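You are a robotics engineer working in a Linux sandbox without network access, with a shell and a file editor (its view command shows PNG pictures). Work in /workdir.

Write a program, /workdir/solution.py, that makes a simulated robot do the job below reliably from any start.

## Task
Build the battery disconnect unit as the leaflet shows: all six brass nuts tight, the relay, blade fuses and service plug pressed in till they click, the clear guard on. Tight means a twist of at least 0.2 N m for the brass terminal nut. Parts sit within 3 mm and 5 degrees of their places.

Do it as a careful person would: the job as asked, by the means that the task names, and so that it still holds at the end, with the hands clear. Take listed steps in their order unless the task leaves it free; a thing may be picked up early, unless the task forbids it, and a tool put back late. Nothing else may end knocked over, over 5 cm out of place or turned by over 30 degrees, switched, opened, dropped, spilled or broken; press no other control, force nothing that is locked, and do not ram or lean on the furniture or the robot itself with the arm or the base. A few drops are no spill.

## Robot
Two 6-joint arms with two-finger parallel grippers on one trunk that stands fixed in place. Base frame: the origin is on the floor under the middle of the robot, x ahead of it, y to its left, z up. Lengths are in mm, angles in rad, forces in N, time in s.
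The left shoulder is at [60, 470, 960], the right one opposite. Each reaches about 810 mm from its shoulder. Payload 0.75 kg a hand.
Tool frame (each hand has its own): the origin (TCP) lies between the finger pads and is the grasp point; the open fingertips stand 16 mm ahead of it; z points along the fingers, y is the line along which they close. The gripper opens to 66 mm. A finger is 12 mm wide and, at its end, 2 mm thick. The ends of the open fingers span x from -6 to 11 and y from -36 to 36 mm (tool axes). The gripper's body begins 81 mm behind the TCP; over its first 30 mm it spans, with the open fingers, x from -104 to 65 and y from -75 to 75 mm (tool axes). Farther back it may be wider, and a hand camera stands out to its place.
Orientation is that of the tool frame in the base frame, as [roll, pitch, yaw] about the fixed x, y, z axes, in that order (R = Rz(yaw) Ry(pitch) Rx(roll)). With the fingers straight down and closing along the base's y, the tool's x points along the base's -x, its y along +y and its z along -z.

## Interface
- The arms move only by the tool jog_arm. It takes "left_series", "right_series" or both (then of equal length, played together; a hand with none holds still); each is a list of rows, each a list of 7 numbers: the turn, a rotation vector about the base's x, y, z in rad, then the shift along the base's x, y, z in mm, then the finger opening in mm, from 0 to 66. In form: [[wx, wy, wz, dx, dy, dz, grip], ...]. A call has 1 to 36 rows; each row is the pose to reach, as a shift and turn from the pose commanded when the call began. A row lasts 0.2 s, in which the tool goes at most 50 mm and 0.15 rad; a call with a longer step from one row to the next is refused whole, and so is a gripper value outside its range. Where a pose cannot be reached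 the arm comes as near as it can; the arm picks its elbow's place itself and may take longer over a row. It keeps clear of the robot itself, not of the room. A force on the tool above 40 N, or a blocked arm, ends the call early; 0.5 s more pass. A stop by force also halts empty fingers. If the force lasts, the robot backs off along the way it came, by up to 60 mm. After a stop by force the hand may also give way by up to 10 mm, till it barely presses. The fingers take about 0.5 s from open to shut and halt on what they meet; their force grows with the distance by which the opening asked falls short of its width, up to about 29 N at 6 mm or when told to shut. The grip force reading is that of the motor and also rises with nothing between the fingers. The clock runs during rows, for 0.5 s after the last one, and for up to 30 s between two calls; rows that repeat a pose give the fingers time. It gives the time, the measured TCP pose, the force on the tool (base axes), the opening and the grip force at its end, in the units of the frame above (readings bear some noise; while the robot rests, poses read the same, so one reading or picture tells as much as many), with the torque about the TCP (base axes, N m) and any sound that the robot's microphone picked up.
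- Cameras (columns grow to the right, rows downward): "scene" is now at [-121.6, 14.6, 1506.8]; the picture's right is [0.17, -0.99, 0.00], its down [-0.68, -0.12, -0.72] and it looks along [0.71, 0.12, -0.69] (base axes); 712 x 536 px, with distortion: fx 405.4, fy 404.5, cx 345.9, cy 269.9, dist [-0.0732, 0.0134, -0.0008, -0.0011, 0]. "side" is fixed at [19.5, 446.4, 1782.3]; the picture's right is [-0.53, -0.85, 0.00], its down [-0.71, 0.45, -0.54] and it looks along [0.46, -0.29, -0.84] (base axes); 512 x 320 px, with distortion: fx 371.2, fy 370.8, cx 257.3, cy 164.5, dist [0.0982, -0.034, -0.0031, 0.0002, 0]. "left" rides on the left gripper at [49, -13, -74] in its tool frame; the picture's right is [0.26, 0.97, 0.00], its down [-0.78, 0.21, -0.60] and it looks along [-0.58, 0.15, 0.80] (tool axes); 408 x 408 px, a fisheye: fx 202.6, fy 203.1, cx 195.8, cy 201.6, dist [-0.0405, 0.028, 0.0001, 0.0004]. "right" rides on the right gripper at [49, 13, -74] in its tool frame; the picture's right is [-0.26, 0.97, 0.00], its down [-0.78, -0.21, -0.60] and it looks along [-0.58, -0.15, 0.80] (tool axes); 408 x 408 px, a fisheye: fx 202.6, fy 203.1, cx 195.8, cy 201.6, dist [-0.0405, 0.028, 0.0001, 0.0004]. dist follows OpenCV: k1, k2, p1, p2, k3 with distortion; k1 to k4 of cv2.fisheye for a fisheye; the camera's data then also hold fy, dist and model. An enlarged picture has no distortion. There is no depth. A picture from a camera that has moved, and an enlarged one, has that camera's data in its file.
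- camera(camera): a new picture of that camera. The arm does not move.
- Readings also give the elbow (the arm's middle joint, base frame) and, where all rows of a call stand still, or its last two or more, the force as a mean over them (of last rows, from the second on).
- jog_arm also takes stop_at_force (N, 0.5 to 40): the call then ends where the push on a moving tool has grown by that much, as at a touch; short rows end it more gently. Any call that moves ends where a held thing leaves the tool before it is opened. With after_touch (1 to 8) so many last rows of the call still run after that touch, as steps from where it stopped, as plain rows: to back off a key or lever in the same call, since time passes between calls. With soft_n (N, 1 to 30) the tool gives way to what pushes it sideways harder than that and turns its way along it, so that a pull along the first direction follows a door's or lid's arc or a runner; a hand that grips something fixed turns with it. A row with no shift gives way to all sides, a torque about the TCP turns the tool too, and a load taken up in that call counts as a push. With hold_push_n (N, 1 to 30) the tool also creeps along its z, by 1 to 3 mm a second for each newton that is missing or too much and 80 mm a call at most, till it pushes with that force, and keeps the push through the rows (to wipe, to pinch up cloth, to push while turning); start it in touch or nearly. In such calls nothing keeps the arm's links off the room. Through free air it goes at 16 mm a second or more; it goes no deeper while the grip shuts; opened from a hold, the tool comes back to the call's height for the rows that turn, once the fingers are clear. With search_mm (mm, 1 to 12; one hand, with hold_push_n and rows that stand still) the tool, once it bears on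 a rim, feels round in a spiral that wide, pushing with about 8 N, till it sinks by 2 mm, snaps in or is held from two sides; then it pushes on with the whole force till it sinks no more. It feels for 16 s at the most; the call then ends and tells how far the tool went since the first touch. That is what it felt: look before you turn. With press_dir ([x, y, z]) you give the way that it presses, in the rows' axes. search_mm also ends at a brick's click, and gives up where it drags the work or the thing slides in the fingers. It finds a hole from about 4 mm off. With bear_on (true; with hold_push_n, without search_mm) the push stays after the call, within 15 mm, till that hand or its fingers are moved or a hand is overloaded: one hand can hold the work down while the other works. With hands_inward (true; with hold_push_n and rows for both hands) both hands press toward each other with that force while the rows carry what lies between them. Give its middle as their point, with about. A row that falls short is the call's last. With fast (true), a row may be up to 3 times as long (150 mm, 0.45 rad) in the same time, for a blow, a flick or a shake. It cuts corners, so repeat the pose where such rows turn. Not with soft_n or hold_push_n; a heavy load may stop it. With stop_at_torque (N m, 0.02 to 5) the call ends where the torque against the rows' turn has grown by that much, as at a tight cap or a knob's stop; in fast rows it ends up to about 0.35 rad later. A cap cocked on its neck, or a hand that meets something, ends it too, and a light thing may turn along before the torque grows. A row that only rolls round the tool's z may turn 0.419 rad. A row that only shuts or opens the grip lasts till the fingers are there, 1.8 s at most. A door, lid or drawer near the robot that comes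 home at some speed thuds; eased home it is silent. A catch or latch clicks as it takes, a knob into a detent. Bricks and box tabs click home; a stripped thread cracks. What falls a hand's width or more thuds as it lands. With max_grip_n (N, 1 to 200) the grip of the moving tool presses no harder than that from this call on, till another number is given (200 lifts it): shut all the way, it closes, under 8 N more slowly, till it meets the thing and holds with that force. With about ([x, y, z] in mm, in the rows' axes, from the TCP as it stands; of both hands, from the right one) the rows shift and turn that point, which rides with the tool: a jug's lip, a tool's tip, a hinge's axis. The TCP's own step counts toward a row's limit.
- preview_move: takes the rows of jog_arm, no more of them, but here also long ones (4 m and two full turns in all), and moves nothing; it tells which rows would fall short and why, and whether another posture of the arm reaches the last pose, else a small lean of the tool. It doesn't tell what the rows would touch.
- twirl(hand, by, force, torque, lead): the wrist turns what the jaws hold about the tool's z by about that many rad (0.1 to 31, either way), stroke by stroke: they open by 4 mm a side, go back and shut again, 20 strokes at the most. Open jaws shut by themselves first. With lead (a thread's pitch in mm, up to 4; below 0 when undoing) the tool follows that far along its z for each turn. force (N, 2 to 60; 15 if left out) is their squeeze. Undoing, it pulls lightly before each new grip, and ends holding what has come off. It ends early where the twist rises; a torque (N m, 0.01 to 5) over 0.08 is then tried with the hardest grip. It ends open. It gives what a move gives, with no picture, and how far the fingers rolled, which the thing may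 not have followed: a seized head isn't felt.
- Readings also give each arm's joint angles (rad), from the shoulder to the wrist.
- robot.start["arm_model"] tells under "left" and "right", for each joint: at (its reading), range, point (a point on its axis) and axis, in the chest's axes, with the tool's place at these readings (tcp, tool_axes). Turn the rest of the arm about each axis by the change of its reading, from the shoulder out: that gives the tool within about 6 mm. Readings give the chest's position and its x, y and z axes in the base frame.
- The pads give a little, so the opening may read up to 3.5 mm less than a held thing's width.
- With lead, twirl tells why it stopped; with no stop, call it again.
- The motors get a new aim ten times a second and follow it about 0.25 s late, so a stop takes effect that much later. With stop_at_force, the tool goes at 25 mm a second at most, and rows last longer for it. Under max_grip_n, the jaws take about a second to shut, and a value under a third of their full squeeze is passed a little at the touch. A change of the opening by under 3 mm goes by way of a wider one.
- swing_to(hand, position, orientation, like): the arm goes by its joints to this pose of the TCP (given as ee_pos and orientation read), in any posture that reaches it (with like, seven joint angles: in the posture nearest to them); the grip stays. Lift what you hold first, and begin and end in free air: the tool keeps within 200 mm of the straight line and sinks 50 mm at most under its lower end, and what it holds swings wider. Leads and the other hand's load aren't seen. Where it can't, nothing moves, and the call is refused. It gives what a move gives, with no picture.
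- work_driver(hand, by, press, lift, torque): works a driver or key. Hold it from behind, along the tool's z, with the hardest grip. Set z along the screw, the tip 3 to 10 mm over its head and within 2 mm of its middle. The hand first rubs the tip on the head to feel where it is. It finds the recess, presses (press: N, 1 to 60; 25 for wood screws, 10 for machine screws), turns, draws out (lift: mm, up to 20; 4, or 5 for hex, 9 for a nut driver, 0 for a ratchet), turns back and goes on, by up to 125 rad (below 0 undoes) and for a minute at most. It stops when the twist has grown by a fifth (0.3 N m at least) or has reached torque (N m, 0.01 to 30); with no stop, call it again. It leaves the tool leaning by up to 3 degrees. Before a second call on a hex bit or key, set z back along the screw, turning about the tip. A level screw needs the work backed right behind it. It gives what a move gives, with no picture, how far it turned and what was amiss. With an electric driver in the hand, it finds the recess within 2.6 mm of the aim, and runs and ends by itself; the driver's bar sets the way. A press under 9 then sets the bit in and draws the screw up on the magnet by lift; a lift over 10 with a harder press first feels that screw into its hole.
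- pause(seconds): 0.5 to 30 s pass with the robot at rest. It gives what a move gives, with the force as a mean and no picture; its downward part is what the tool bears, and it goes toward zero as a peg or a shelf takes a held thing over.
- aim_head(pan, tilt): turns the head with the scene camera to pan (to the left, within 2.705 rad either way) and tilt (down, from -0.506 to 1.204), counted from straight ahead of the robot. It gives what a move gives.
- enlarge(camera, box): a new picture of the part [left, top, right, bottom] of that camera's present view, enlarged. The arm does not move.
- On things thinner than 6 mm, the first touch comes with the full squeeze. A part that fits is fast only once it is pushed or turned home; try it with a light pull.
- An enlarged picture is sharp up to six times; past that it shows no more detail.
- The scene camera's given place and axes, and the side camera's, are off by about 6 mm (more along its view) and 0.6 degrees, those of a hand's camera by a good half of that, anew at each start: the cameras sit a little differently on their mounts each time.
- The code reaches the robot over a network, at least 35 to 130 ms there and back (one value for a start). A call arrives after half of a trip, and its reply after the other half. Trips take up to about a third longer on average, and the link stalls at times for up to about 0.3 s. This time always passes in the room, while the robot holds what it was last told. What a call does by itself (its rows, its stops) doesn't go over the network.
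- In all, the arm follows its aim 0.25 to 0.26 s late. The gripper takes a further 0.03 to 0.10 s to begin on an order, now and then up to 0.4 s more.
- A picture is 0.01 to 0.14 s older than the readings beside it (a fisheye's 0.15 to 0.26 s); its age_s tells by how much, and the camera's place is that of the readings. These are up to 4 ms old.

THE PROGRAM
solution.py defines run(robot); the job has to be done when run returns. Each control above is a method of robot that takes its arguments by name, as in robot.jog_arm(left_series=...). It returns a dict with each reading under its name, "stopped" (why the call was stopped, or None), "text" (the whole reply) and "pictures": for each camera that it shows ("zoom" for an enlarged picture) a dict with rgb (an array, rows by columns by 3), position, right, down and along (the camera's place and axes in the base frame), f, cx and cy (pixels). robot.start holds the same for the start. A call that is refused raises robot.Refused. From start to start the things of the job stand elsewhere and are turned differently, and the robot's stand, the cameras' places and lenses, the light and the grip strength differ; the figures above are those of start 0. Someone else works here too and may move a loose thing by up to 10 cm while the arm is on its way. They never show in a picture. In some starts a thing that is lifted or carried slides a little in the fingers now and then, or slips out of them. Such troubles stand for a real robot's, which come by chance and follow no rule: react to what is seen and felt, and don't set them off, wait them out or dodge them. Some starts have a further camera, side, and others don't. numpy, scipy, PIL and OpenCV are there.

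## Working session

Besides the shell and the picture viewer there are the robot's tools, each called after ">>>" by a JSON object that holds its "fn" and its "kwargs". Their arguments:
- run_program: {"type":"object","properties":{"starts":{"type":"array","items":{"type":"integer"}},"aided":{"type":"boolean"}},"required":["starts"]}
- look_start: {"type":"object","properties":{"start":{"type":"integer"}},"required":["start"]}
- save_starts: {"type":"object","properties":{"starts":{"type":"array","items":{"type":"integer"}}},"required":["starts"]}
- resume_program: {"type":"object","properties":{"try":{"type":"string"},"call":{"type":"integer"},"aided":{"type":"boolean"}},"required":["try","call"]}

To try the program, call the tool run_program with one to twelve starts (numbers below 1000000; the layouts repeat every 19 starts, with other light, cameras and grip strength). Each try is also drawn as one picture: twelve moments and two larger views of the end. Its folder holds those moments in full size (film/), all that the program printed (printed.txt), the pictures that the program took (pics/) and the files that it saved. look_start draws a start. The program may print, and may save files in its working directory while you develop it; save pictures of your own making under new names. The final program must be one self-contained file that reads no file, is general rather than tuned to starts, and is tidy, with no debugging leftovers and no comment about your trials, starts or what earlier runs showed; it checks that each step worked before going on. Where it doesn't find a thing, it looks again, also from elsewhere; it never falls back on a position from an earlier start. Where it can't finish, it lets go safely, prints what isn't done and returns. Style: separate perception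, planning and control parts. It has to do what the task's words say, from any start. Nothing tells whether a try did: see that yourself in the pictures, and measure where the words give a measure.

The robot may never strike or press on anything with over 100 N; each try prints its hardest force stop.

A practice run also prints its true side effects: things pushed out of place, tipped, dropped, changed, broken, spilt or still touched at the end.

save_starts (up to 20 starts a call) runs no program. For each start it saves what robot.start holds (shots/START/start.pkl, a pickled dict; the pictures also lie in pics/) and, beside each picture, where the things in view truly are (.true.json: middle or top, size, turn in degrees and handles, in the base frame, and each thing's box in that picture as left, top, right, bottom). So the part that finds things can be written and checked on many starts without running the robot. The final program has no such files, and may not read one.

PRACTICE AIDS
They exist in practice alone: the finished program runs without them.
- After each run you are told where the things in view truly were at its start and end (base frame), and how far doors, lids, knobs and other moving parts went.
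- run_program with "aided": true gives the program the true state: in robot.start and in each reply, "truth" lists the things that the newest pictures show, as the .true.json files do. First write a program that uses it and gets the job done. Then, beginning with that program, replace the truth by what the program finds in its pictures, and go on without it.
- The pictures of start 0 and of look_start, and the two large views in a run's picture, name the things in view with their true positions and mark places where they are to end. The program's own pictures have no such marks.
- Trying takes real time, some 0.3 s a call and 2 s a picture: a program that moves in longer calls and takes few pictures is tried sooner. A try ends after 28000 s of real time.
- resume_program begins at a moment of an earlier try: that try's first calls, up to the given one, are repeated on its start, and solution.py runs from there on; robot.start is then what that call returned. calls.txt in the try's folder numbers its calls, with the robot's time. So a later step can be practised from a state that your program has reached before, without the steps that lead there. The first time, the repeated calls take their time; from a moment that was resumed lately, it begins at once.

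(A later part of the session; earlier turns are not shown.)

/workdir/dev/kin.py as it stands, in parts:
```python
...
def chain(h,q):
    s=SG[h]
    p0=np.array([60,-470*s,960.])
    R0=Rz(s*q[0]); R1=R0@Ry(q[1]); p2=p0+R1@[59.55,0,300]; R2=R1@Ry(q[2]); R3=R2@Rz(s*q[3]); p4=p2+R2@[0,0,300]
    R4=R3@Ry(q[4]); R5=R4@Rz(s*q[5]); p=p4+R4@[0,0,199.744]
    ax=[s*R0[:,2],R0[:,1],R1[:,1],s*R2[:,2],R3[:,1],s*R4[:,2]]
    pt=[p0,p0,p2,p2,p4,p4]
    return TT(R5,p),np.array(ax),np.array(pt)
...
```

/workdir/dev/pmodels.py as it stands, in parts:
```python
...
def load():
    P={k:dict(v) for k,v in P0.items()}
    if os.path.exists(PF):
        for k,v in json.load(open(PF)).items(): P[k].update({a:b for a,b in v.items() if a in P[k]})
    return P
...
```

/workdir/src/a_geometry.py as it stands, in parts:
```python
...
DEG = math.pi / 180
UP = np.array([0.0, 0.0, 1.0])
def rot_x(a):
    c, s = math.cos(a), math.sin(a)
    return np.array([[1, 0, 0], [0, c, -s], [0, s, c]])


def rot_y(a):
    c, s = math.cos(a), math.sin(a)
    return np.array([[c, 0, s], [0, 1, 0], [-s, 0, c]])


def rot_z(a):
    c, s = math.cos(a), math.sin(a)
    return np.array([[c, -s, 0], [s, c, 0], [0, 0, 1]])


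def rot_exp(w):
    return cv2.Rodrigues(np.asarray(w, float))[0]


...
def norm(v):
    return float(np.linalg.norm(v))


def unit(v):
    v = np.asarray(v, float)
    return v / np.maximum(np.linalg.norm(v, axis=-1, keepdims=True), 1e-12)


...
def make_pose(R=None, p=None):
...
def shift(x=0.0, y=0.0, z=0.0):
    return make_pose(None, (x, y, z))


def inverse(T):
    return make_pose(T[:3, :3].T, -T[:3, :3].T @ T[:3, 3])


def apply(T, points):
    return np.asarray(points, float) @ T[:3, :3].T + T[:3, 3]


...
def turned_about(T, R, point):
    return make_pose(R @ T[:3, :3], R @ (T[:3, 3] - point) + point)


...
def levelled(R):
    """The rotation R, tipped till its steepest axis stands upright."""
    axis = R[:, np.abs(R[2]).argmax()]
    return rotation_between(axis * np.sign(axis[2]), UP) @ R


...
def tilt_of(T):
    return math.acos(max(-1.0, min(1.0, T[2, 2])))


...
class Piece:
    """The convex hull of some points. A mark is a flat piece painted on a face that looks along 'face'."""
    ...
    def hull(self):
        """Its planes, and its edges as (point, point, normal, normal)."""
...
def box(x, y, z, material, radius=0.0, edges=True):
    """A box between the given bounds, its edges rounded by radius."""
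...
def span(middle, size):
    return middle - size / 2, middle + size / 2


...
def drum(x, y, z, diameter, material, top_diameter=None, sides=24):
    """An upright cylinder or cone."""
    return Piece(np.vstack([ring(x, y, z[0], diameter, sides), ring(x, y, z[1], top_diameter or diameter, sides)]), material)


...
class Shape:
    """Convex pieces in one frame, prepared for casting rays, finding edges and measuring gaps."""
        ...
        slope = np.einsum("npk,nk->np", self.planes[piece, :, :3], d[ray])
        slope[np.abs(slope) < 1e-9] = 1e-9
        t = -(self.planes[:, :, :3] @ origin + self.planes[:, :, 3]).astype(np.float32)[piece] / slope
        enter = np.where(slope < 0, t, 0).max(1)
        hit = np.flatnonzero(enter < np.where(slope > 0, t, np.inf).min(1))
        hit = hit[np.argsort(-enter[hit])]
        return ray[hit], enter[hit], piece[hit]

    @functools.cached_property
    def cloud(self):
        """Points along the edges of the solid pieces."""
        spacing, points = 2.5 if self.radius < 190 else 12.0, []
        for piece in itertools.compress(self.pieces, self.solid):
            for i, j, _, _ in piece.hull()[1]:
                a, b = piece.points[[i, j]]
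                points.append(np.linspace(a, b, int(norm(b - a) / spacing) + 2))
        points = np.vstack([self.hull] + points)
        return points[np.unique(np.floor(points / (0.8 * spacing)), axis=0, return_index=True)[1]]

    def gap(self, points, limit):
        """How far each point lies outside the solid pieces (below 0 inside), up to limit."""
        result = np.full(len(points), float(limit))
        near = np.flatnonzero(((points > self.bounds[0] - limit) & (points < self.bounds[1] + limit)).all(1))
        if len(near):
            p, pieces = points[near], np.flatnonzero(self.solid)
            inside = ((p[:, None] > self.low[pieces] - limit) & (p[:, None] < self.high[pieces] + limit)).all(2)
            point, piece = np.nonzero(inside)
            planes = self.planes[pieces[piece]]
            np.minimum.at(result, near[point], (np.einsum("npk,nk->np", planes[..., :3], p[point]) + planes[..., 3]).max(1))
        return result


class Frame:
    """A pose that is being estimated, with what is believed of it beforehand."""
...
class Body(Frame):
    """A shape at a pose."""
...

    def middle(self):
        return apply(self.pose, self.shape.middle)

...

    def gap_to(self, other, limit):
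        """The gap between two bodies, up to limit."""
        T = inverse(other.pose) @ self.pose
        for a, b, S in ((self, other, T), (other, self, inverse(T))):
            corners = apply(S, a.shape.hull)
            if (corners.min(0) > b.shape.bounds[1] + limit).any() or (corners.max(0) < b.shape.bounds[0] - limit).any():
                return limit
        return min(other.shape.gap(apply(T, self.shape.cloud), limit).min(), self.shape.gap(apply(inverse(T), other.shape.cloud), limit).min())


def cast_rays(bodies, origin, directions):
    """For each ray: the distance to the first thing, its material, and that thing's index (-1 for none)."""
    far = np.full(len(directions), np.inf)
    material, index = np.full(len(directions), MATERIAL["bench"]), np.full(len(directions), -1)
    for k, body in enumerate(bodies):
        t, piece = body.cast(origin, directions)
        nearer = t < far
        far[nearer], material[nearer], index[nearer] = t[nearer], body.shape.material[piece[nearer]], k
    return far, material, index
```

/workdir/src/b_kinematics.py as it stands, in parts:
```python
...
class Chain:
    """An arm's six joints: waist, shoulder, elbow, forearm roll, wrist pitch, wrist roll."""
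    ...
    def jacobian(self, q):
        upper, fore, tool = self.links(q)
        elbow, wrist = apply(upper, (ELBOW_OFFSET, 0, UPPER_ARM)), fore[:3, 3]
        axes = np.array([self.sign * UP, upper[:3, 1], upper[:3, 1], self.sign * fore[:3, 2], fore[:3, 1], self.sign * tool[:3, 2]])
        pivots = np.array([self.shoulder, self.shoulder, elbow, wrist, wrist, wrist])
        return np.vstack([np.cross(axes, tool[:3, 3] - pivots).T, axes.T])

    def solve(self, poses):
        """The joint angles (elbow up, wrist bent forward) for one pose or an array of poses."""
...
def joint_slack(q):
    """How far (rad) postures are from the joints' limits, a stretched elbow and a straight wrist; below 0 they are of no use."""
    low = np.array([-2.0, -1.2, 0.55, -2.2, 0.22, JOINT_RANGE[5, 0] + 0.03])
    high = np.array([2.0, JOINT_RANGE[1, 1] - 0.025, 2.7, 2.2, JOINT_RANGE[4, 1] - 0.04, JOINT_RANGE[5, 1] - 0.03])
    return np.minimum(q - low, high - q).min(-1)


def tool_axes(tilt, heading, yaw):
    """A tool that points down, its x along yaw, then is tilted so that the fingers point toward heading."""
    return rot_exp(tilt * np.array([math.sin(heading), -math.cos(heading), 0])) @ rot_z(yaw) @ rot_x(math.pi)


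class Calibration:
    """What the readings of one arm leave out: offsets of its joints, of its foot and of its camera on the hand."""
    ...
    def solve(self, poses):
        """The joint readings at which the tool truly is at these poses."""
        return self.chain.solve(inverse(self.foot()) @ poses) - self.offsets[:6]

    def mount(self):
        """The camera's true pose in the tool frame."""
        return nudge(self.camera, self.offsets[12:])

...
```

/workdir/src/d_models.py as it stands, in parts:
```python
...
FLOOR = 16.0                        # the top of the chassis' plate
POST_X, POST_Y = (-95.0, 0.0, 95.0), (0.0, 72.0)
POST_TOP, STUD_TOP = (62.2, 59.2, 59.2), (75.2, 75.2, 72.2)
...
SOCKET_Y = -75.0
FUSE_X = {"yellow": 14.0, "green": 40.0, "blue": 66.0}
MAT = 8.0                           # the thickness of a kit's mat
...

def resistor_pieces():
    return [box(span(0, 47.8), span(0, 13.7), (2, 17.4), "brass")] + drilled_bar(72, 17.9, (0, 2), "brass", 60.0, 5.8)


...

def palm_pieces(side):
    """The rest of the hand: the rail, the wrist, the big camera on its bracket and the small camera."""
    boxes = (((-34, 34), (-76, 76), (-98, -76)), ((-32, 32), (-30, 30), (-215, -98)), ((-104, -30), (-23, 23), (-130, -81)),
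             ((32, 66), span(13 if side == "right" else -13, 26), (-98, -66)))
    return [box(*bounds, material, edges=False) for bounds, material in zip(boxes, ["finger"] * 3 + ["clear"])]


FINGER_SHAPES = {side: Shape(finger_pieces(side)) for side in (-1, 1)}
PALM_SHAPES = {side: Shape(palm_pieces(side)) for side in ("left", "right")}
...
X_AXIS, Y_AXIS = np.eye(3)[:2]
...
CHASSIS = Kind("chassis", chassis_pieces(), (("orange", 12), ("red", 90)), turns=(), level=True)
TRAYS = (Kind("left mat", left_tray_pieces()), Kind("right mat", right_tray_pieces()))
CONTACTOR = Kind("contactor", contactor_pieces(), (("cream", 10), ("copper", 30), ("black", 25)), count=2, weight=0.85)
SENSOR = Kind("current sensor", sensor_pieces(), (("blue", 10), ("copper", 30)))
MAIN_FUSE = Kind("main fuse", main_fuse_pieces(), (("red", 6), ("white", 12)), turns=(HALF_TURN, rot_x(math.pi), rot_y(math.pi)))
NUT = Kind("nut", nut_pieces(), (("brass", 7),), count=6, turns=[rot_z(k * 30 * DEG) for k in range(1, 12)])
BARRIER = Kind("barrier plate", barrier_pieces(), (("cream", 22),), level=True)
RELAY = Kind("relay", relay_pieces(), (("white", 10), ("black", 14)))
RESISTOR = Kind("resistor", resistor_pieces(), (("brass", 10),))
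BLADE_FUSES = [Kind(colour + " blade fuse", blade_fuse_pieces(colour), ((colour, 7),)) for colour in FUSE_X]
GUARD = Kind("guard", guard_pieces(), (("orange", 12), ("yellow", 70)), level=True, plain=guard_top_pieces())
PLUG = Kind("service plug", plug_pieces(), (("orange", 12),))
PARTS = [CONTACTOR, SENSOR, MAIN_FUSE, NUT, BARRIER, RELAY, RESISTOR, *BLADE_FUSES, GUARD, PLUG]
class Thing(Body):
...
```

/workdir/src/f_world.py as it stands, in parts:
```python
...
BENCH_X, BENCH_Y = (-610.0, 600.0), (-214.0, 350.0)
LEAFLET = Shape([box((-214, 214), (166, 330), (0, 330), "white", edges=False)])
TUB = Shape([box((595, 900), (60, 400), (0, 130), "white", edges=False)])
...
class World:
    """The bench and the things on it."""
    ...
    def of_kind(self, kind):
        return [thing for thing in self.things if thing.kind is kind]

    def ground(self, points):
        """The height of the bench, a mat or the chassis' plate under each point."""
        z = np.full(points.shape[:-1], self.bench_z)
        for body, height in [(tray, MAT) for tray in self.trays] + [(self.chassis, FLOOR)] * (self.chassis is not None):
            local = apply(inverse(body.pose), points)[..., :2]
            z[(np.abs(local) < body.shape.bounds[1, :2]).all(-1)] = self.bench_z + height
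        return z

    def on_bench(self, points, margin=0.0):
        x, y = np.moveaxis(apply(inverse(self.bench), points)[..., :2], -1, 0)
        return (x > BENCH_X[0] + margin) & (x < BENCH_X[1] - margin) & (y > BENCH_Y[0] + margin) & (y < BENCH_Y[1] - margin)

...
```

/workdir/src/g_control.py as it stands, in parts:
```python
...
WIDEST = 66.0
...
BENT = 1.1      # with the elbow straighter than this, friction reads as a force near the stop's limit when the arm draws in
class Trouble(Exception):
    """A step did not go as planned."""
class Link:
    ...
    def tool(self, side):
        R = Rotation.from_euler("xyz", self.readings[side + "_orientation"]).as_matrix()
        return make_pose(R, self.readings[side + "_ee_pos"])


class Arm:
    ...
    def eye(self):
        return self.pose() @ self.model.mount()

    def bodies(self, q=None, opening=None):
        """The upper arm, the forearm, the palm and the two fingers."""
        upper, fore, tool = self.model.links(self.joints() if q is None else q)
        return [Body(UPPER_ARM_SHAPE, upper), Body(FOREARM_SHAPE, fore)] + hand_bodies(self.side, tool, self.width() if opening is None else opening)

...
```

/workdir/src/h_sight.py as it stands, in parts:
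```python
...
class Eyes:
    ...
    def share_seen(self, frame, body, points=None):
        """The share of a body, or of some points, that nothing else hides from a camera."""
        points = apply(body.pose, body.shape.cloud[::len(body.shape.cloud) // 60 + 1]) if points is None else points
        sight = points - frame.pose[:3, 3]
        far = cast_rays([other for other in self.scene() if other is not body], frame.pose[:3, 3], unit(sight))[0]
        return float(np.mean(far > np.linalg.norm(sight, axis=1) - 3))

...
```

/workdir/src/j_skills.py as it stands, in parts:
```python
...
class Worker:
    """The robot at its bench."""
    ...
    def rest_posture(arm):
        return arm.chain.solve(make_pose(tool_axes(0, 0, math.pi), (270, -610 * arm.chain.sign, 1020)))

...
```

```bash
cd /workdir; ./py - <<'E'
import re
p='src/a_geometry.py'; s=open(p).read()
a=s.index('    @functools.cached_property\n    def cloud'); b=s.index('    def gap(self, points, limit):\n        """How far each point')
s=s[:a]+'''    @functools.cache
    def skin(self, spacing):
        """Points on the solid pieces about so far apart, their corners and edges first."""
        corners, edges, faces = [self.hull], [], []
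        for piece in itertools.compress(self.pieces, self.solid):
            edges += [np.linspace(*piece.points[[i, j]], int(2 * self.radius / spacing) + 2) for i, j, _, _ in piece.hull()[1]]
            for a, b, c in piece.points[ConvexHull(piece.points).simplices]:
                count = int(1.5 * max(norm(b - a), norm(c - a)) / spacing) + 2
                faces.append(np.linspace(a, np.linspace(b, c, count), count).reshape(-1, 3))
        points = np.vstack(corners + edges + faces)
        return points[np.unique(np.floor(points / spacing), axis=0, return_index=True)[1]]

'''+s[b:]
a=s.index('    def gap(self, points, limit):\n        return self.shape.gap'); b=s.index('    def middle(self):')
s=s[:a]+s[b:]
a=s.index('\n    def gap_to(self'); b=s.index('\n\ndef cast_rays')
s=s[:a]+s[b:]
open(p,'w').write(s)
p='src/h_sight.py'; s=open(p).read()
s=s.replace("apply(body.pose, body.shape.cloud[::len(body.shape.cloud) // 60 + 1]) if points is None","apply(body.pose, body.shape.skin(body.shape.radius / 4)) if points is None")
open(p,'w').write(s)
p='src/d_models.py'; s=open(p).read()
a=s.index('def palm_pieces'); b=s.index('FINGER_SHAPES =')
s=s[:a]+'''def palm_pieces(side):
    """The rest of the hand: the rail, the wrist, the big camera on its bracket and the small camera."""
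    rail = [(s * x, t * y, z) for x, y in ((34, 36), (20, 76)) for s in (-1, 1) for t in (-1, 1) for z in (-98, -76)]
    boxes = (((-34, 34), (-32, 32), (-235, -98)), ((-104, -30), (-23, 23), (-130, -81)), ((32, 66), span(13 if side == "right" else -13, 26), (-98, -66)))
    return [Piece(rail, "finger", edges=False)] + [box(*b, material, edges=False) for b, material in zip(boxes, ("finger", "finger", "clear"))]


'''+s[b:]
open(p,'w').write(s)
E
cat > src/i_holds.py <<'E'
from h_sight import *  # build: drop
from collections import namedtuple  # build: import

# ----------------------------------------------------------------------------
# Planning: how each thing can be held, and where it belongs
# ----------------------------------------------------------------------------

PINCH = np.array([3.0, 0.0, 11.0])      # where the pads bear, in the tool frame
HOVER = 35.0                            # a hand comes to a hold, and leaves it, from so far above
PITCH = 1.25                            # of the studs' thread
NUT_OPENING = 34.0                      # how far the fingers open between two strokes

# askew: a turn by which the hand may come to the grip; the thing then turns to the fingers as they shut.
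Grip = namedtuple("Grip", "centre axis width cost askew", defaults=[0.0, np.zeros(3)])
# depth: how far the thing sinks in from where it first meets the chassis; sights: where it does so; entered: the depth that shows it is in.
Place = namedtuple("Place", "name kind pose depth sights entered clicks", defaults=[2.5, False])
# pick, hold: the tool's pose in the thing's frame as the fingers shut, and afterwards.
Move = namedtuple("Move", "arm pick hold width opening goal final")


def around(axis, start, degrees):
    return [rot_exp(axis * a * DEG) @ start for a in degrees]


GRIPS = {
    CONTACTOR: [Grip((0, 0, 38), axis, 41.4, 2 * axis[0] ** 2) for axis in around(UP, Y_AXIS, (0, -18, 18, -34, 34))]
    + [Grip((0, 0, 22), axis, 41.4, 2.0) for axis in around(UP, Y_AXIS, range(0, 180, 15))],
    SENSOR: [Grip((0, 0, 2), Y_AXIS, 29.8), Grip((0, 0, 8), X_AXIS, 39.4, 0.8), Grip((0, 0, 0), UP, 22, 0.5)],
    MAIN_FUSE: [Grip((0, 0, 0), axis, 25.8) for axis in around(X_AXIS, Y_AXIS, range(0, 180, 12))],
    NUT: [Grip((0, 0, 11.5), axis, 26.8) for axis in around(UP, X_AXIS, range(15, 180, 30))] + [Grip((0, 0, 8), UP, 16, 3.0)],
    BARRIER: [Grip((x, 0, 55), Y_AXIS, 3, abs(x) / 60) for x in (0, -35, 35)],
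    RELAY: [Grip((0, 0, 27), axis, 27.7) for axis in (X_AXIS, Y_AXIS)],
    RESISTOR: [Grip((0, 0, 11), Y_AXIS, 13.7), Grip((0, 0, 11), X_AXIS, 47.8, 0.3), Grip((0, 0, 8.7), UP, 17.4, 0.5)],
    **{kind: [Grip((x, 0, 26), Y_AXIS, 28.7, abs(x) / 8) for x in (0, -2.4, 2.4, -4.8, 4.8)] + [Grip((0, 0, 27), X_AXIS, 7.2, 0.2)]
       for kind in BLADE_FUSES},
    GUARD: [Grip((x, 0, 86), Y_AXIS, 16, abs(x) / 20) for x in (0, -14, 14)]
    + [Grip((0, 0, 87), Y_AXIS, 16, abs(lean) / 6, lean * DEG * X_AXIS) for lean in (-20, -10, 10, 20)],
    PLUG: [Grip((0, 0, 48), X_AXIS, 13.8), Grip((0, 0, 48), Y_AXIS, 39.5), Grip((0, 0, 28), Y_AXIS, 47.6, 0.6), Grip((0, 0, 29), X_AXIS, 23.7, 0.3)],
}

UPRIGHT, ON_FACE, ON_SIDE = [np.eye(3)], [rot_y(a * DEG) for a in (90, -90)], [rot_x(a * DEG) for a in (90, -90)]
RESTS = {
    CONTACTOR: UPRIGHT, SENSOR: UPRIGHT + ON_SIDE, NUT: UPRIGHT + ON_SIDE, BARRIER: [], RELAY: ON_FACE + ON_SIDE, RESISTOR: UPRIGHT + ON_SIDE,
    MAIN_FUSE: [rot_x(a * DEG) for a in range(0, 360, 60)], PLUG: UPRIGHT + ON_FACE, GUARD: UPRIGHT, **{kind: ON_FACE for kind in BLADE_FUSES},
}

BAR_ENDS = np.array([(-47.5, 0, 0), (47.5, 0, 0)])
BARS = [Place("back contactor", CONTACTOR, shift(47.5, POST_Y[1], FLOOR), 15.2, BAR_ENDS + 45 * UP),
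        Place("front contactor", CONTACTOR, shift(47.5, POST_Y[0], FLOOR), 15.2, BAR_ENDS + 45 * UP),
        Place("main fuse", MAIN_FUSE, shift(-47.5, POST_Y[1], 64.5), 12.2, BAR_ENDS),
        Place("current sensor", SENSOR, shift(-47.5, POST_Y[0], 68.3), 12.2, BAR_ENDS - 4 * UP)]
NUTS = [Place(f"{row} {column} nut", NUT, shift(x, y, top - 8.9), 8.9, [6 * UP], 1.2)
        for row, y in zip(("back", "front"), POST_Y[::-1]) for column, x, top in zip(("left", "middle", "right"), POST_X, STUD_TOP)]
PLATE = Place("barrier plate", BARRIER, shift(0, 36, FLOOR), 25.6, [(-108, 0, 0), (108, 0, 0)])
SMALL_PARTS = [Place("relay", RELAY, shift(-26, SOCKET_Y, 20.7), 10.8, [4 * UP], clicks=True),
               Place("resistor", RESISTOR, shift(-92.1, SOCKET_Y, FLOOR), 10.4, [(-30, 0, 0), (30, 0, 0)])]
SMALL_PARTS += [Place(kind.name, kind, shift(x, SOCKET_Y, 19.5), 12, [4 * UP], clicks=True) for kind, x in zip(BLADE_FUSES, FUSE_X.values())]
COVER = Place("guard", GUARD, shift(0, 36, FLOOR), 9.8, [(x, y, 10) for x in (-127, 127) for y in (-67, 67)])
SERVICE = Place("service plug", PLUG, shift(108, SOCKET_Y, 19.5), 16, [6 * UP], clicks=True)

PALM_POINTS = {side: shape.skin(12.0) for side, shape in PALM_SHAPES.items()}
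FINGER_POINTS = FINGER_SHAPES[1].skin(5.0)
FINGER_MARGINS = (16 - FINGER_POINTS[:, 2]) / 45


def spread(poses, points):
    """The points as each of the poses carries them."""
    return np.asarray(points, np.float32) @ poses[..., :3, :3].swapaxes(-1, -2).astype(np.float32) + poses[..., None, :3, 3].astype(np.float32)


def finger_frames(tools, openings):
    """The frames in which FINGER_POINTS give the two fingers of each tool."""
    frames = np.array([tools, tools * (1, -1, 1, 1)])
    frames[..., 3] += frames[..., 1] * np.asarray(openings)[..., None] / 2
    return frames


def raised(T, by):
    """Poses of the tool, backed off upward between the planes of its pads."""
    y = T[..., :3, 1]
    result = T.copy()
    result[..., :3, 3] += by * unit(UP - y * y[..., 2:])
    return result


class Holds:
    """The ways to hold a kind of thing: poses of the tool in the thing's frame, with the width between the fingers and a cost."""

    def __init__(self, kind):
        holds = []
        for grip in GRIPS[kind]:
            start = -UP if abs(grip.axis[2]) < 1e-6 else X_AXIS
            for z, y in itertools.product(around(grip.axis, start, np.arange(0, 360, 7.5)), (grip.axis, -grip.axis)):
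                R = np.c_[np.cross(y, z), y, z]
                T = make_pose(R, grip.centre - R @ PINCH)
                points = np.vstack([*spread(finger_frames(T, grip.width + 2), FINGER_POINTS), *(apply(T, p) for p in PALM_POINTS.values())])
                if kind.shape.gap(points, 1.0).min() > 0:
                    holds.append((turned_about(T, rot_exp(grip.askew), grip.centre), T, grip.width, grip.cost))
        self.picks, self.poses, self.widths, self.costs = (np.array(column) for column in zip(*holds))


def from_above(tools):
    """Which poses of the tool point downward enough, with the fingers side by side."""
    return (tools[..., 2, 2] < -math.cos(56 * DEG)) & (np.abs(tools[..., 2, 1]) < math.sin(33 * DEG))


def posture_cost(arm, tools, hover=HOVER):
    """How awkward it is for the arm to hold its tool at these poses; inf where it can't, or can't leave them."""
    q = arm.model.solve(tools)
    slack = np.minimum(joint_slack(q), joint_slack(arm.model.solve(raised(tools, hover))))
    tilt, lean = np.arccos(np.clip(-tools[..., 2, 2], -1, 1)), tools[..., 2, 1]
    cost = (tilt / (42 * DEG)) ** 2 + (lean / 0.33) ** 2 + 1.2 * np.exp(-np.abs(slack) / 0.04) + (np.maximum(0, BENT + 0.25 - q[..., 2]) / 0.3) ** 2
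    return np.where(slack > 0.015, cost, np.inf)


class Relief:
    """The height of what stands on the bench, in cells of 1 mm, and the same grown sideways: it tells how far points keep from it."""

    CORNER, SIZE = np.array([150, -780], np.float32), (720, 1560)
    RADII = (0, 1, 2, 3, 5, 8, 14, 24, 40)

    def __init__(self, bodies, bench_z):
        height = np.full(self.SIZE[::-1], bench_z, np.float32)
        pieces = [apply(body.pose, piece.points) for body in bodies for piece in body.shape.pieces if piece.face is None]
        for points in sorted(pieces, key=lambda points: points[:, 2].max()):
            outline = cv2.convexHull(np.round(16 * (points[:, :2] - self.CORNER)).astype(np.int32))
            cv2.fillConvexPoly(height, outline, points[:, 2].max(), shift=4)
        self.grown = {0: height}
        for radius in range(1, self.RADII[-1] + 1):
            height = cv2.dilate(height, cv2.getStructuringElement(cv2.MORPH_CROSS if radius % 2 else cv2.MORPH_RECT, (3, 3)))
            if radius in self.RADII:
                self.grown[radius] = height

    def cells(self, points):
        x, y = (np.clip(points[..., k] - self.CORNER[k] + 0.5, 0, self.SIZE[k] - 1).astype(np.int32) for k in (0, 1))
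        return y * self.SIZE[0] + x

    def gap(self, poses, points, limit, margins=0.0):
        """For each pose: the least gap, less its margin, of the points that it carries; up to limit, and below 0 for a touch."""
        least = []
        for some in np.array_split(poses.reshape(-1, 4, 4), poses.size // 8000 + 1):
            carried = spread(some, points)
            cells, z = self.cells(carried).ravel(), carried[..., 2].ravel()
            gaps, near = np.full(len(z), -np.inf, np.float32), slice(None)
            for radius in self.RADII[min(np.searchsorted(self.RADII, limit + np.max(margins)), len(self.RADII) - 1)::-1]:
                gaps[near] = np.maximum(gaps[near], np.minimum(radius, z[near] - self.grown[radius].ravel()[cells[near]]))
                near = np.arange(len(z))[near][gaps[near] < radius]
            least.append((gaps.reshape(len(some), len(points)) - margins).min(1, initial=limit))
        return np.concatenate(least).reshape(poses.shape[:-2])

    def palm_gap(self, arm, tools, limit):
        return self.gap(tools, PALM_POINTS[arm.side], limit, 4.0)

    def finger_gap(self, tools, openings, limit):
        return self.gap(finger_frames(tools, openings), FINGER_POINTS, limit, FINGER_MARGINS).min(0)

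    def hand_gap(self, arm, tools, openings, limit):
        return np.minimum(self.palm_gap(arm, tools, limit), self.finger_gap(tools, openings, limit))

    def access(self, arm, tools, widths, plays):
        """What it costs to bring open fingers to these poses, inf where there is no room, and how wide they then open."""
        palm = np.minimum(self.palm_gap(arm, tools, 3.0), self.palm_gap(arm, raised(tools, 20), 3.0))
        costs, openings = [], np.array([np.minimum(WIDEST, widths + 2 * play) for play in plays])
        shut = self.finger_gap(tools, widths + 3, 0.0) > -1.7
        for play, opening in zip(plays, openings):
            gap = np.minimum(palm, self.finger_gap(tools, opening, 3.0))
            costs.append(np.where(shut & (gap > 0.4), 0.3 * (3 - gap) + 0.1 * (plays[0] - play), np.inf))
        return np.min(costs, 0), np.choose(np.argmin(costs, 0), openings)

    def room(self, points):
        """How far points lie from any thing or step of the ground."""
        level = self.grown[0]
        free = (self.grown[1] < level + 1) & (level < level.min() + MAT + 1)
        return cv2.distanceTransform(free.astype(np.uint8), cv2.DIST_L2, 3).ravel()[self.cells(points)]
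E
cat > src/i_planning.py <<'E'
from i_holds import *  # build: drop

# ----------------------------------------------------------------------------
# Planning: moves, regrasps and ways that keep clear of everything
# ----------------------------------------------------------------------------

# For each arm and hold: what it costs, and how wide the fingers open for it.
Ways = namedtuple("Ways", "costs openings")


class Planner:
    REGRASP = 3.0       # the cost of setting a thing down and taking it anew

    def __init__(self, world, arms):
        self.world, self.arms = world, arms
        self.holds = functools.cache(Holds)

    def relief(self, without=(), more=()):
        return Relief(self.world.bodies(without) + self.world.furniture + list(more), self.world.bench_z)

    def _ways(self, kind, pose, relief, taking, hover=HOVER):
        """The ways to take a thing that lies at this pose, or else to put it there."""
        holds = self.holds(kind)
        tools = pose @ (holds.picks if taking else holds.poses)
        ways = Ways(*np.full((2, len(self.arms), len(tools)), np.inf))
        for arm, costs, openings in zip(self.arms, *ways):
            usable = from_above(tools)
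            costs[usable] = posture_cost(arm, tools[usable], hover) + holds.costs[usable] / 2
            usable = np.isfinite(costs)
            extra, openings[usable] = relief.access(arm, tools[usable], holds.widths[usable], (6.0, 3.0) if taking else (3.0,))
            costs[usable] += extra
        return ways

    def _starts(self, thing, relief, shunned):
        """The ways to take the thing where it lies; those like a shunned move cost more."""
        starts, holds = self._ways(thing.kind, thing.pose, relief, True), self.holds(thing.kind)
        for move in shunned:
            alike = np.einsum("ij,hij->h", move.pick[:3, :3], holds.picks[:, :3, :3]) > 2.85
            starts.costs[self.arms.index(move.arm), alike] += 4
        return starts

    def _move(self, kind, starts, way, goal, final):
        holds, (a, h) = self.holds(kind), np.unravel_index(way, starts.costs.shape)
        return Move(self.arms[a], holds.picks[h], holds.poses[h], holds.widths[h], starts.openings[a, h], goal, final)

    def next_move(self, thing, goal, depth, shunned=()):
        """The cost of the cheapest chain of moves that takes the thing to its goal, and the first of them."""
        relief, goals = self.relief([thing]), [goal @ make_pose(turn) for turn in thing.kind.turns]
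        starts = self._starts(thing, relief, shunned)
        ends = 1.3 * np.array([self._ways(thing.kind, T, relief, False, depth + 15).costs for T in goals])
        direct = starts.costs + ends.min(0)
        best = direct.min(), self._move(thing.kind, starts, direct.argmin(), goals[ends.argmin(0).flat[direct.argmin()]], True)
        for R in RESTS[thing.kind] if best[0] > self.REGRASP + 2 else ():
            cost, way, rest = self._by_rest(thing, R, relief, starts.costs, ends.min(0), best[0] - self.REGRASP)
            if rest is not None:
                best = cost + self.REGRASP, self._move(thing.kind, starts, way, rest, False)
        return best

    def aside(self, thing, keep_off=(), shunned=()):
        """The cost of the best move that sets the thing down somewhere with room, and that move."""
        starts, best = self._starts(thing, self.relief([thing]), shunned), (np.inf, None)
        relief = self.relief(more=keep_off)
        for R in self._faces(thing):
            cost, way, rest = self._by_rest(thing, R, relief, starts.costs, None, best[0])
            if rest is not None:
                return cost, self._move(thing.kind, starts, way, rest, False)
        return best

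    def put_away(self, arm):
        """A pose in which the arm can set down what it holds, or None."""
        (thing, grasp), relief = arm.held, self.relief(arm.held[:1])
        for R in self._faces(thing):
            poses, costs = self._rests(thing, R, relief, [[arm]])
            tools = poses @ inverse(grasp)
            costs += posture_cost(arm, tools) + np.where(relief.hand_gap(arm, tools, arm.width() + 8, 1.0) > -1.5, 0, np.inf)
            if costs.min(initial=np.inf) < np.inf:
                return poses[costs.argmin()]
        return None

    @staticmethod
    def _faces(thing):
        """The ways in which the thing can lie, the nearest to its present one first."""
        faces = sorted(RESTS[thing.kind], key=lambda R: -R[2] @ thing.pose[2, :3])
        return faces if faces and faces[0][2] @ thing.pose[2, :3] > 0.8 else [levelled(thing.pose[:3, :3])] + faces

    @staticmethod
    def _lying(kind, R):
        """The pose in which a thing turned by R rests on the origin."""
        return make_pose(R, -np.r_[(R @ kind.shape.middle)[:2], (kind.shape.hull @ R[2]).min()])

    def _rests(self, thing, R, relief, reachers, most=900):
        """Poses in which the thing, turned by R and any yaw, would lie level and clear, and their costs. reachers: lists of arms, of which one each should be near."""
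        spots = apply(self.world.bench, np.stack(np.meshgrid(np.arange(-540, 541, 20.0), np.arange(-180, 201, 20.0), [0.0]), -1).reshape(-1, 3))
        spots[:, 2], room = self.world.ground(spots), relief.room(spots)
        costs = np.maximum(0, 50 - room) / 30 + np.linalg.norm(spots - thing.middle(), axis=1) / 600 + 0.5 * ~self.world.on_bench(spots, 50)
        far = sum(np.maximum(0, np.min([np.linalg.norm((spots - arm.chain.shoulder)[:, :2], axis=1) for arm in arms], 0) - 500) for arms in reachers)
        chosen = np.array([k for k in np.argsort(costs + far / 60) if room[k] > 18], int)
        turned = np.array([self._lying(thing.kind, rot_z(a * DEG) @ R) for a in range(0, 360, 15)])
        outline = spread(turned, thing.shape.skin(max(6.0, thing.shape.radius / 10)))
        feet = outline[:, outline[0, :, 2] < MAT + 3]
        poses, pose_costs = [], []
        for k in chosen:
            clear = (relief.grown[8].ravel()[relief.cells(outline + spots[k])] < spots[k, 2] + np.maximum(1, outline[..., 2] - 8)).all(1)
            borne = (relief.grown[0].ravel()[relief.cells(1.15 * feet + spots[k])] > spots[k, 2] - 1) & self.world.on_bench(feet + spots[k], 12)
            poses += list(shift(*spots[k]) @ turned[clear & borne.all(1)])
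            pose_costs += [costs[k]] * (len(poses) - len(pose_costs))
            if len(poses) > most:
                break
        return np.array(poses).reshape(-1, 4, 4), np.array(pose_costs)

    def _by_rest(self, thing, R, relief, first, last, bound):
        """The cheapest rest, under bound, at which a hold of those in first gives way to one in last: its cost, that first hold, and its pose."""
        kind, holds, best = thing.kind, self.holds(thing.kind), (bound, None, None)
        bare, stages = Relief([], self.world.bench_z), []
        for ways, taking in ((first, False), (last, True))[:1 if last is None else 2]:
            grasps = holds.picks if taking else holds.poses
            tools = shift(500, 0, self.world.bench_z) @ self._lying(kind, R) @ grasps
            options = []
            for arm, costs in zip(self.arms, ways):
                usable = np.flatnonzero(from_above(tools) & np.isfinite(costs))
                costs = costs[usable] + holds.costs[usable] / 2 + bare.access(arm, tools[usable], holds.widths[usable], (3.0,))[0]
                order = [k for k in np.argsort(costs + 3 + 3 * tools[usable, 2, 2])[:70] if costs[k] < bound]
                options += [(arm, grasps[usable[order]], costs[order])] if order else []
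            if not options:
                return best
            stages.append(options)
        poses, costs = self._rests(thing, R, relief, [[arm for arm, _, _ in options] for options in stages])
        hopes = costs + sum(np.min([(posture_cost(arm, poses[:, None] @ grasps) + own).min(1) for arm, grasps, own in options], 0) for options in stages)
        for k in np.argsort(hopes)[:30]:
            if hopes[k] < best[0] - 0.15:
                setting = first + self._ways(kind, poses[k], relief, False).costs
                cost = costs[k] + setting.min() + (0 if last is None else (last + self._ways(kind, poses[k], relief, True).costs).min())
                if cost < best[0]:
                    best = cost, setting.argmin(), poses[k]
        return best

    def in_the_way(self, thing):
        """The loose things that lie close to a thing, the nearest first."""
        def gap(other):
            return thing.shape.gap(apply(inverse(thing.pose) @ other.pose, other.shape.skin(5.0)), 60).min()

        return sorted((other for other in self.world.things if other is not thing and not other.place and gap(other) < 60), key=gap)

    def chassis_goal(self):
        """Where the arms reach all of the chassis: drawn up to the bench's front edge."""
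        corners = apply(inverse(self.world.bench), self.world.chassis.corners())
        return shift(*self.world.bench[:3, 1] * (BENCH_Y[0] - corners[:, 1].min())) @ self.world.chassis.pose

    def lane(self, goal):
        """The room that the chassis needs on its way to goal."""
        corners = np.vstack([apply(T, CHASSIS.shape.hull * (1.06, 1.06, 1)) for T in (self.world.chassis.pose, goal)])
        outline = cv2.boxPoints(cv2.minAreaRect(corners[:, :2].astype(np.float32)))
        return Body(Shape([Piece([(*xy, self.world.bench_z + z) for xy in outline for z in (-5, FLOOR)], "clear")]), np.eye(4))

    def tow_holds(self, goal):
        """Poses in which the two hands hold a post each, well apart, and can draw the chassis to goal."""
        chassis, options = self.world.chassis, []
        others = [piece for piece in chassis.shape.pieces if piece.points[:, 2].max() < 45 and piece.points[:, 2].min() < FLOOR + 1]
        turns = np.array([rot_z(yaw * DEG) @ rot_y(tilt * DEG) @ rot_x(math.pi) for yaw in range(0, 360, 10) for tilt in range(-45, 46, 5)])
        posts = [Body(Shape([drum(x, y, (FLOOR, STUD_TOP[0]), 24.3, "white")]), chassis.pose) for x in POST_X for y in POST_Y]
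        for post in posts:
            relief, centre = self.relief([chassis], [Body(Shape(others), chassis.pose)] + [p for p in posts if p is not post]), post.middle()
            tools = np.array([make_pose(R, centre - 3 * UP - R @ PINCH) for R in turns])
            row = []
            for arm in self.arms:
                costs = posture_cost(arm, tools) + posture_cost(arm, goal @ inverse(chassis.pose) @ tools)
                costs += (np.maximum(0, 1.6 - arm.model.solve(tools)[:, 2]) / 0.25) ** 2 + np.where(relief.hand_gap(arm, tools, 36, 3.0) > 2, 0, np.inf)
                row.append((costs.min(), tools[costs.argmin()], centre))
            options.append(row)
        pairs = [(left[0] + right[0] + max(0, 180 - (left[2] - right[2])[1]) / 30, left[1], right[1])
                 for (left, _), (_, right) in itertools.permutations(options, 2) if (left[2] - right[2])[1] > 55]
        cost, *tools = min(pairs, key=lambda pair: pair[0])
        if cost == np.inf:
            raise Trouble("the hands can't get hold of the chassis")
        return tools

    def strokes(self, nut, centre):
        """The best way to turn a nut whose place is at this point: the arm, and the tool's poses through a stroke, about the point."""
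        relief, best, yaws = self.relief([nut]), (np.inf, None, None), np.array([make_pose(rot_z(a * DEG)) for a in np.arange(0, -720, -7.5)])
        for arm, tilt in itertools.product(self.arms, np.array([0, 10, -10, 17, -17, 24, -24, 31, -31, 38, -38, 45, -45]) * DEG):
            R = rot_y(tilt) @ rot_x(math.pi)
            poses = yaws @ make_pose(R, (0, 0, 12) - R @ (PINCH * (tilt != 0, 0, 1)))
            q, high = (arm.model.solve(shift(*centre + z * UP) @ poses) for z in (0, 12))
            usable = (np.minimum(joint_slack(q), joint_slack(high)) > 0.03) & (high[:, 2] > 0.8)
            usable[1:] &= np.abs(np.diff(q[:, 5])) < 1
            usable[usable] = relief.hand_gap(arm, shift(*centre) @ poses[usable], NUT_OPENING, 3.0) > 0.4
            for first, last in np.flatnonzero(np.diff(np.r_[False, usable, False])).reshape(-1, 2):
                cost = (10 / max(last - first - 1, 0.1) + (0.4 if tilt == 0 else 1)) * (1 + tilt ** 2)
                if last - first > 2 and cost < best[0]:
                    best = cost, arm, poses[first:last]
        if best[1] is None:
            raise Trouble("no arm has room to turn the nut")
        return best[1:]

    @staticmethod
    def lifted(arm, q, height, drawn_in=0):
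        """A posture like q with the tool at least so high, and drawn in toward the shoulder by so much, or as the arm's length needs."""
        T = arm.model.pose(q)
        inward = unit((arm.chain.shoulder - T[:3, 3]) * (1, 1, 0))
        for pull in range(drawn_in, 200, 10):
            result = arm.model.solve(shift(*pull * inward + max(0, height - T[2, 3]) * UP) @ T)
            if joint_slack(result) > min(0.02, joint_slack(q) - 0.01) and result[2] > BENT and abs(result[5] - q[5]) < 1:
                return result
        return q

    def route(self, arm, goal, opening, held=None):
        """Joint waypoints from where the arm is to the posture goal, as low as is clear. held: (thing, its pose in the tool frame)."""
        start, relief, best = arm.joints(), self.relief(held[:1] if held else ()), (-np.inf, None)
        lowest = max(arm.model.pose(q)[2, 3] for q in (start, goal))
        for rise, pull in [(None, 0)] + sorted(itertools.product((0, 30, 60, 100, 150, 210), (0, 60, 120)), key=sum):
            ups = [self.lifted(arm, q, lowest + rise, by) for q, by in ((start, 0), (start, pull), (goal, pull), (goal, 0)) if rise is not None]
            samples, way = [start], [0.0]
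            for corner in ups + [goal]:
                step = arm.chain.jacobian((samples[-1] + corner) / 2) @ (corner - samples[-1])
                length = norm(step[:3]) + 100 * norm(step[3:])
                count = math.ceil(length / 10)
                samples += list(np.linspace(samples[-1], corner, count + 1)[1:])
                way += list(np.linspace(way[-1], way[-1] + length, count + 1)[1:])
            tools, way = np.array([arm.model.pose(q) for q in samples]), np.array(way)
            gaps = relief.hand_gap(arm, tools, opening, 14.0)
            if held:
                gaps = np.minimum(gaps, relief.gap(tools @ held[1], held[0].shape.skin(6.0), 14.0))
            spare = (gaps - np.minimum(12.0, np.minimum(gaps[0] - 3 + way / 12, gaps[-1] - 3 + (way[-1] - way) / 12))).min()
            best = max(best, (spare, samples[1:] or [goal]), key=lambda option: option[0])
            if spare >= 0:
                break
        if best[0] < -9:
            raise Trouble(f"no clear way for the {arm.side} arm")
        return best[1]

    def lookouts(self, arm, target, count=60):
        """Postures, well clear of everything, from which the hand's camera sees a point."""
        random, tools = np.random.default_rng(0), []
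        for _ in range(3000):
            point = target + (random.uniform(-220, 20), -arm.chain.sign * random.uniform(-60, 260), random.uniform(100, 150))
            heading = math.atan2(*(point - arm.chain.shoulder)[1::-1]) + random.uniform(-0.9, 0.9)
            T = make_pose(tool_axes(random.uniform(0, 0.9), heading, random.uniform(-math.pi, math.pi)), point)
            tools += [T] * bool(unit(apply(inverse(T @ arm.model.mount()), target))[2] > 0.85)
        tools = np.array(tools)
        q = arm.model.solve(tools)
        return list(q[(joint_slack(q) > 0.08) & (q[:, 2] > BENT - 0.1) & (self.relief().hand_gap(arm, tools, WIDEST, 36.0) > 30)][:count])
E
cat > dev/offline.py <<'E'
from rig import *
class FakeArm:
    def __init__(s,side):
        s.side=side; s.chain=Chain(side); s.held=None; s.opening=66
        cam=make_pose(np.array([[.26*(1 if side=='left' else -1),-.78,-.58],[.97,.21*(1 if side=='left' else -1),.15*(1 if side=='left' else -1)],[0,-.6,.8]]),(49,-13 if side=='left' else 13,-74))
        s.model=Calibration(s.chain,cam); s.q=Worker.rest_posture(s)
    def joints(s): return s.q
    def pose(s): return s.model.pose(s.q)
    def width(s): return s.opening
KINDS={k.name:k for k in PARTS}
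def world(n):
    d=pickle.load(open(f'/workdir/tmp/det{n}.pkl','rb')); W=World(); A=shift(z=740-d['bench_z'])
    W.bench_z=740.; W.bench=A@d['bench']; W.chassis=Thing(CHASSIS,A@d['chassis']); W.trays=[Thing(k,A@T) for k,T in zip(TRAYS,d['trays'])]
    W.head=Frame(A@d['head']); W.furniture=[Body(s,W.bench) for s in (LEAFLET,TUB)]; W.things=[Thing(KINDS[k],A@T) for k,T in d['things']]
    return W
E
cat > tmp/p1.py <<'E'
from offline import *
H=functools.cache(Holds)
def tl(T): return '%.0f'%(180-tilt_of(T)/DEG)
def doit(P,thing,move,goal=None):
    arm=move.arm; out=''
    for a in P.arms:
        if a is not arm: a.q=Worker.rest_posture(a)
    try:
        q=arm.model.solve(raised(thing.pose@move.pick,HOVER)); P.route(arm,q,move.opening); arm.q=q
        q2=arm.model.solve(raised(move.goal@move.hold,30)); r=P.route(arm,q2,move.width,(thing,inverse(move.hold))); arm.q=q2
    except Trouble as e: out='!ROUTE'
    e=min(arm.model.solve(T)[2] for T in (thing.pose@move.pick,move.goal@move.hold))
    out=arm.side[0].upper()+tl(thing.pose@move.pick)+'>'+tl(move.goal@move.hold)+('(q%.2f)'%e if e<1.0 else '')+('*' if norm(move.pick-move.hold)>1e-6 else '')+out
    thing.pose=move.goal; return out
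for n in map(int,sys.argv[1:]):
    t0=time.process_time(); W=world(n); arms=[FakeArm(s) for s in SIDES]; P=Planner(W,arms); P.holds=H
    goal=P.chassis_goal(); lane=P.lane(goal); log=[]
    for t in W.things:
        if lane.shape.gap(apply(t.pose,t.shape.skin(5.0)),5).min()<0:
            c,m=P.aside(t,[lane]); log.append(f'aside {t.kind.name[:6]} %.1f '%c+(doit(P,t,m) if m else 'FAIL'))
    try:
        tools=P.tow_holds(goal); log.append('tow %.0f '%norm((goal-W.chassis.pose)[:3,3])+' '.join(tl(T)+'/%.2f'%a.model.solve(T)[2] for a,T in zip(arms,tools)))
    except Trouble: log.append('tow FAIL')
    W.chassis.pose=goal
    for place in [*BARS,*NUTS,PLATE,*SMALL_PARTS,COVER,SERVICE]:
        loose=[t for t in W.of_kind(place.kind) if not t.place]; s=''.join(x[:2] for x in place.name.split())+' '
        if not loose: log.append(s+'missing'); continue
        G=goal@place.pose; t=min(loose,key=lambda t:norm(t.middle()-G[:3,3]))
        for k in range(4):
            c,m=P.next_move(t,G,place.depth)
            if c==np.inf: s+='FAIL'; break
            s+='%.0f:'%c+doit(P,t,m)+' '
            if m.final: break
        t.pose=G; t.place=place
        if place.kind is NUT:
            try: a,ps=P.strokes(t,G[:3,3]); s+=f'{a.side[0]}{len(ps)}@{tl(ps[0])}'
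            except Trouble: s+='STROKEFAIL'
        log.append(s.strip())
    print(n,'%.0fs'%(time.process_time()-t0),' | '.join(log))
E
./py tmp/p1.py 4
```

```text
4 9s aside nut 0.4 L0>0 | aside resist 0.3 R0>0 | tow 108 25/1.44 20/1.53 | baco 1:R15>15 | frco 4:R31>30(q0.97) | mafu 2:R30>30 | cuse 1:R23>22 | balenu 0:L15>15 l46@0 | baminu 2:L30>30 r15@17 | barinu 5:L41>45(q0.96) r46@0 | frlenu 0:L0>0 l45@0 | frminu 1:L22>23 r46@0 | frrinu 4:L40>53 r46@0 | bapl 1:L29>30 | re 1:R13>30 | re 1:R22>22 | yeblfu 8:R2>0 4:R45>45 | grblfu 8:R3>8 4:R52>37 | blblfu 7:R5>7 4:R45>45 | gu 1:L27>30 | sepl 0:R1>0
```

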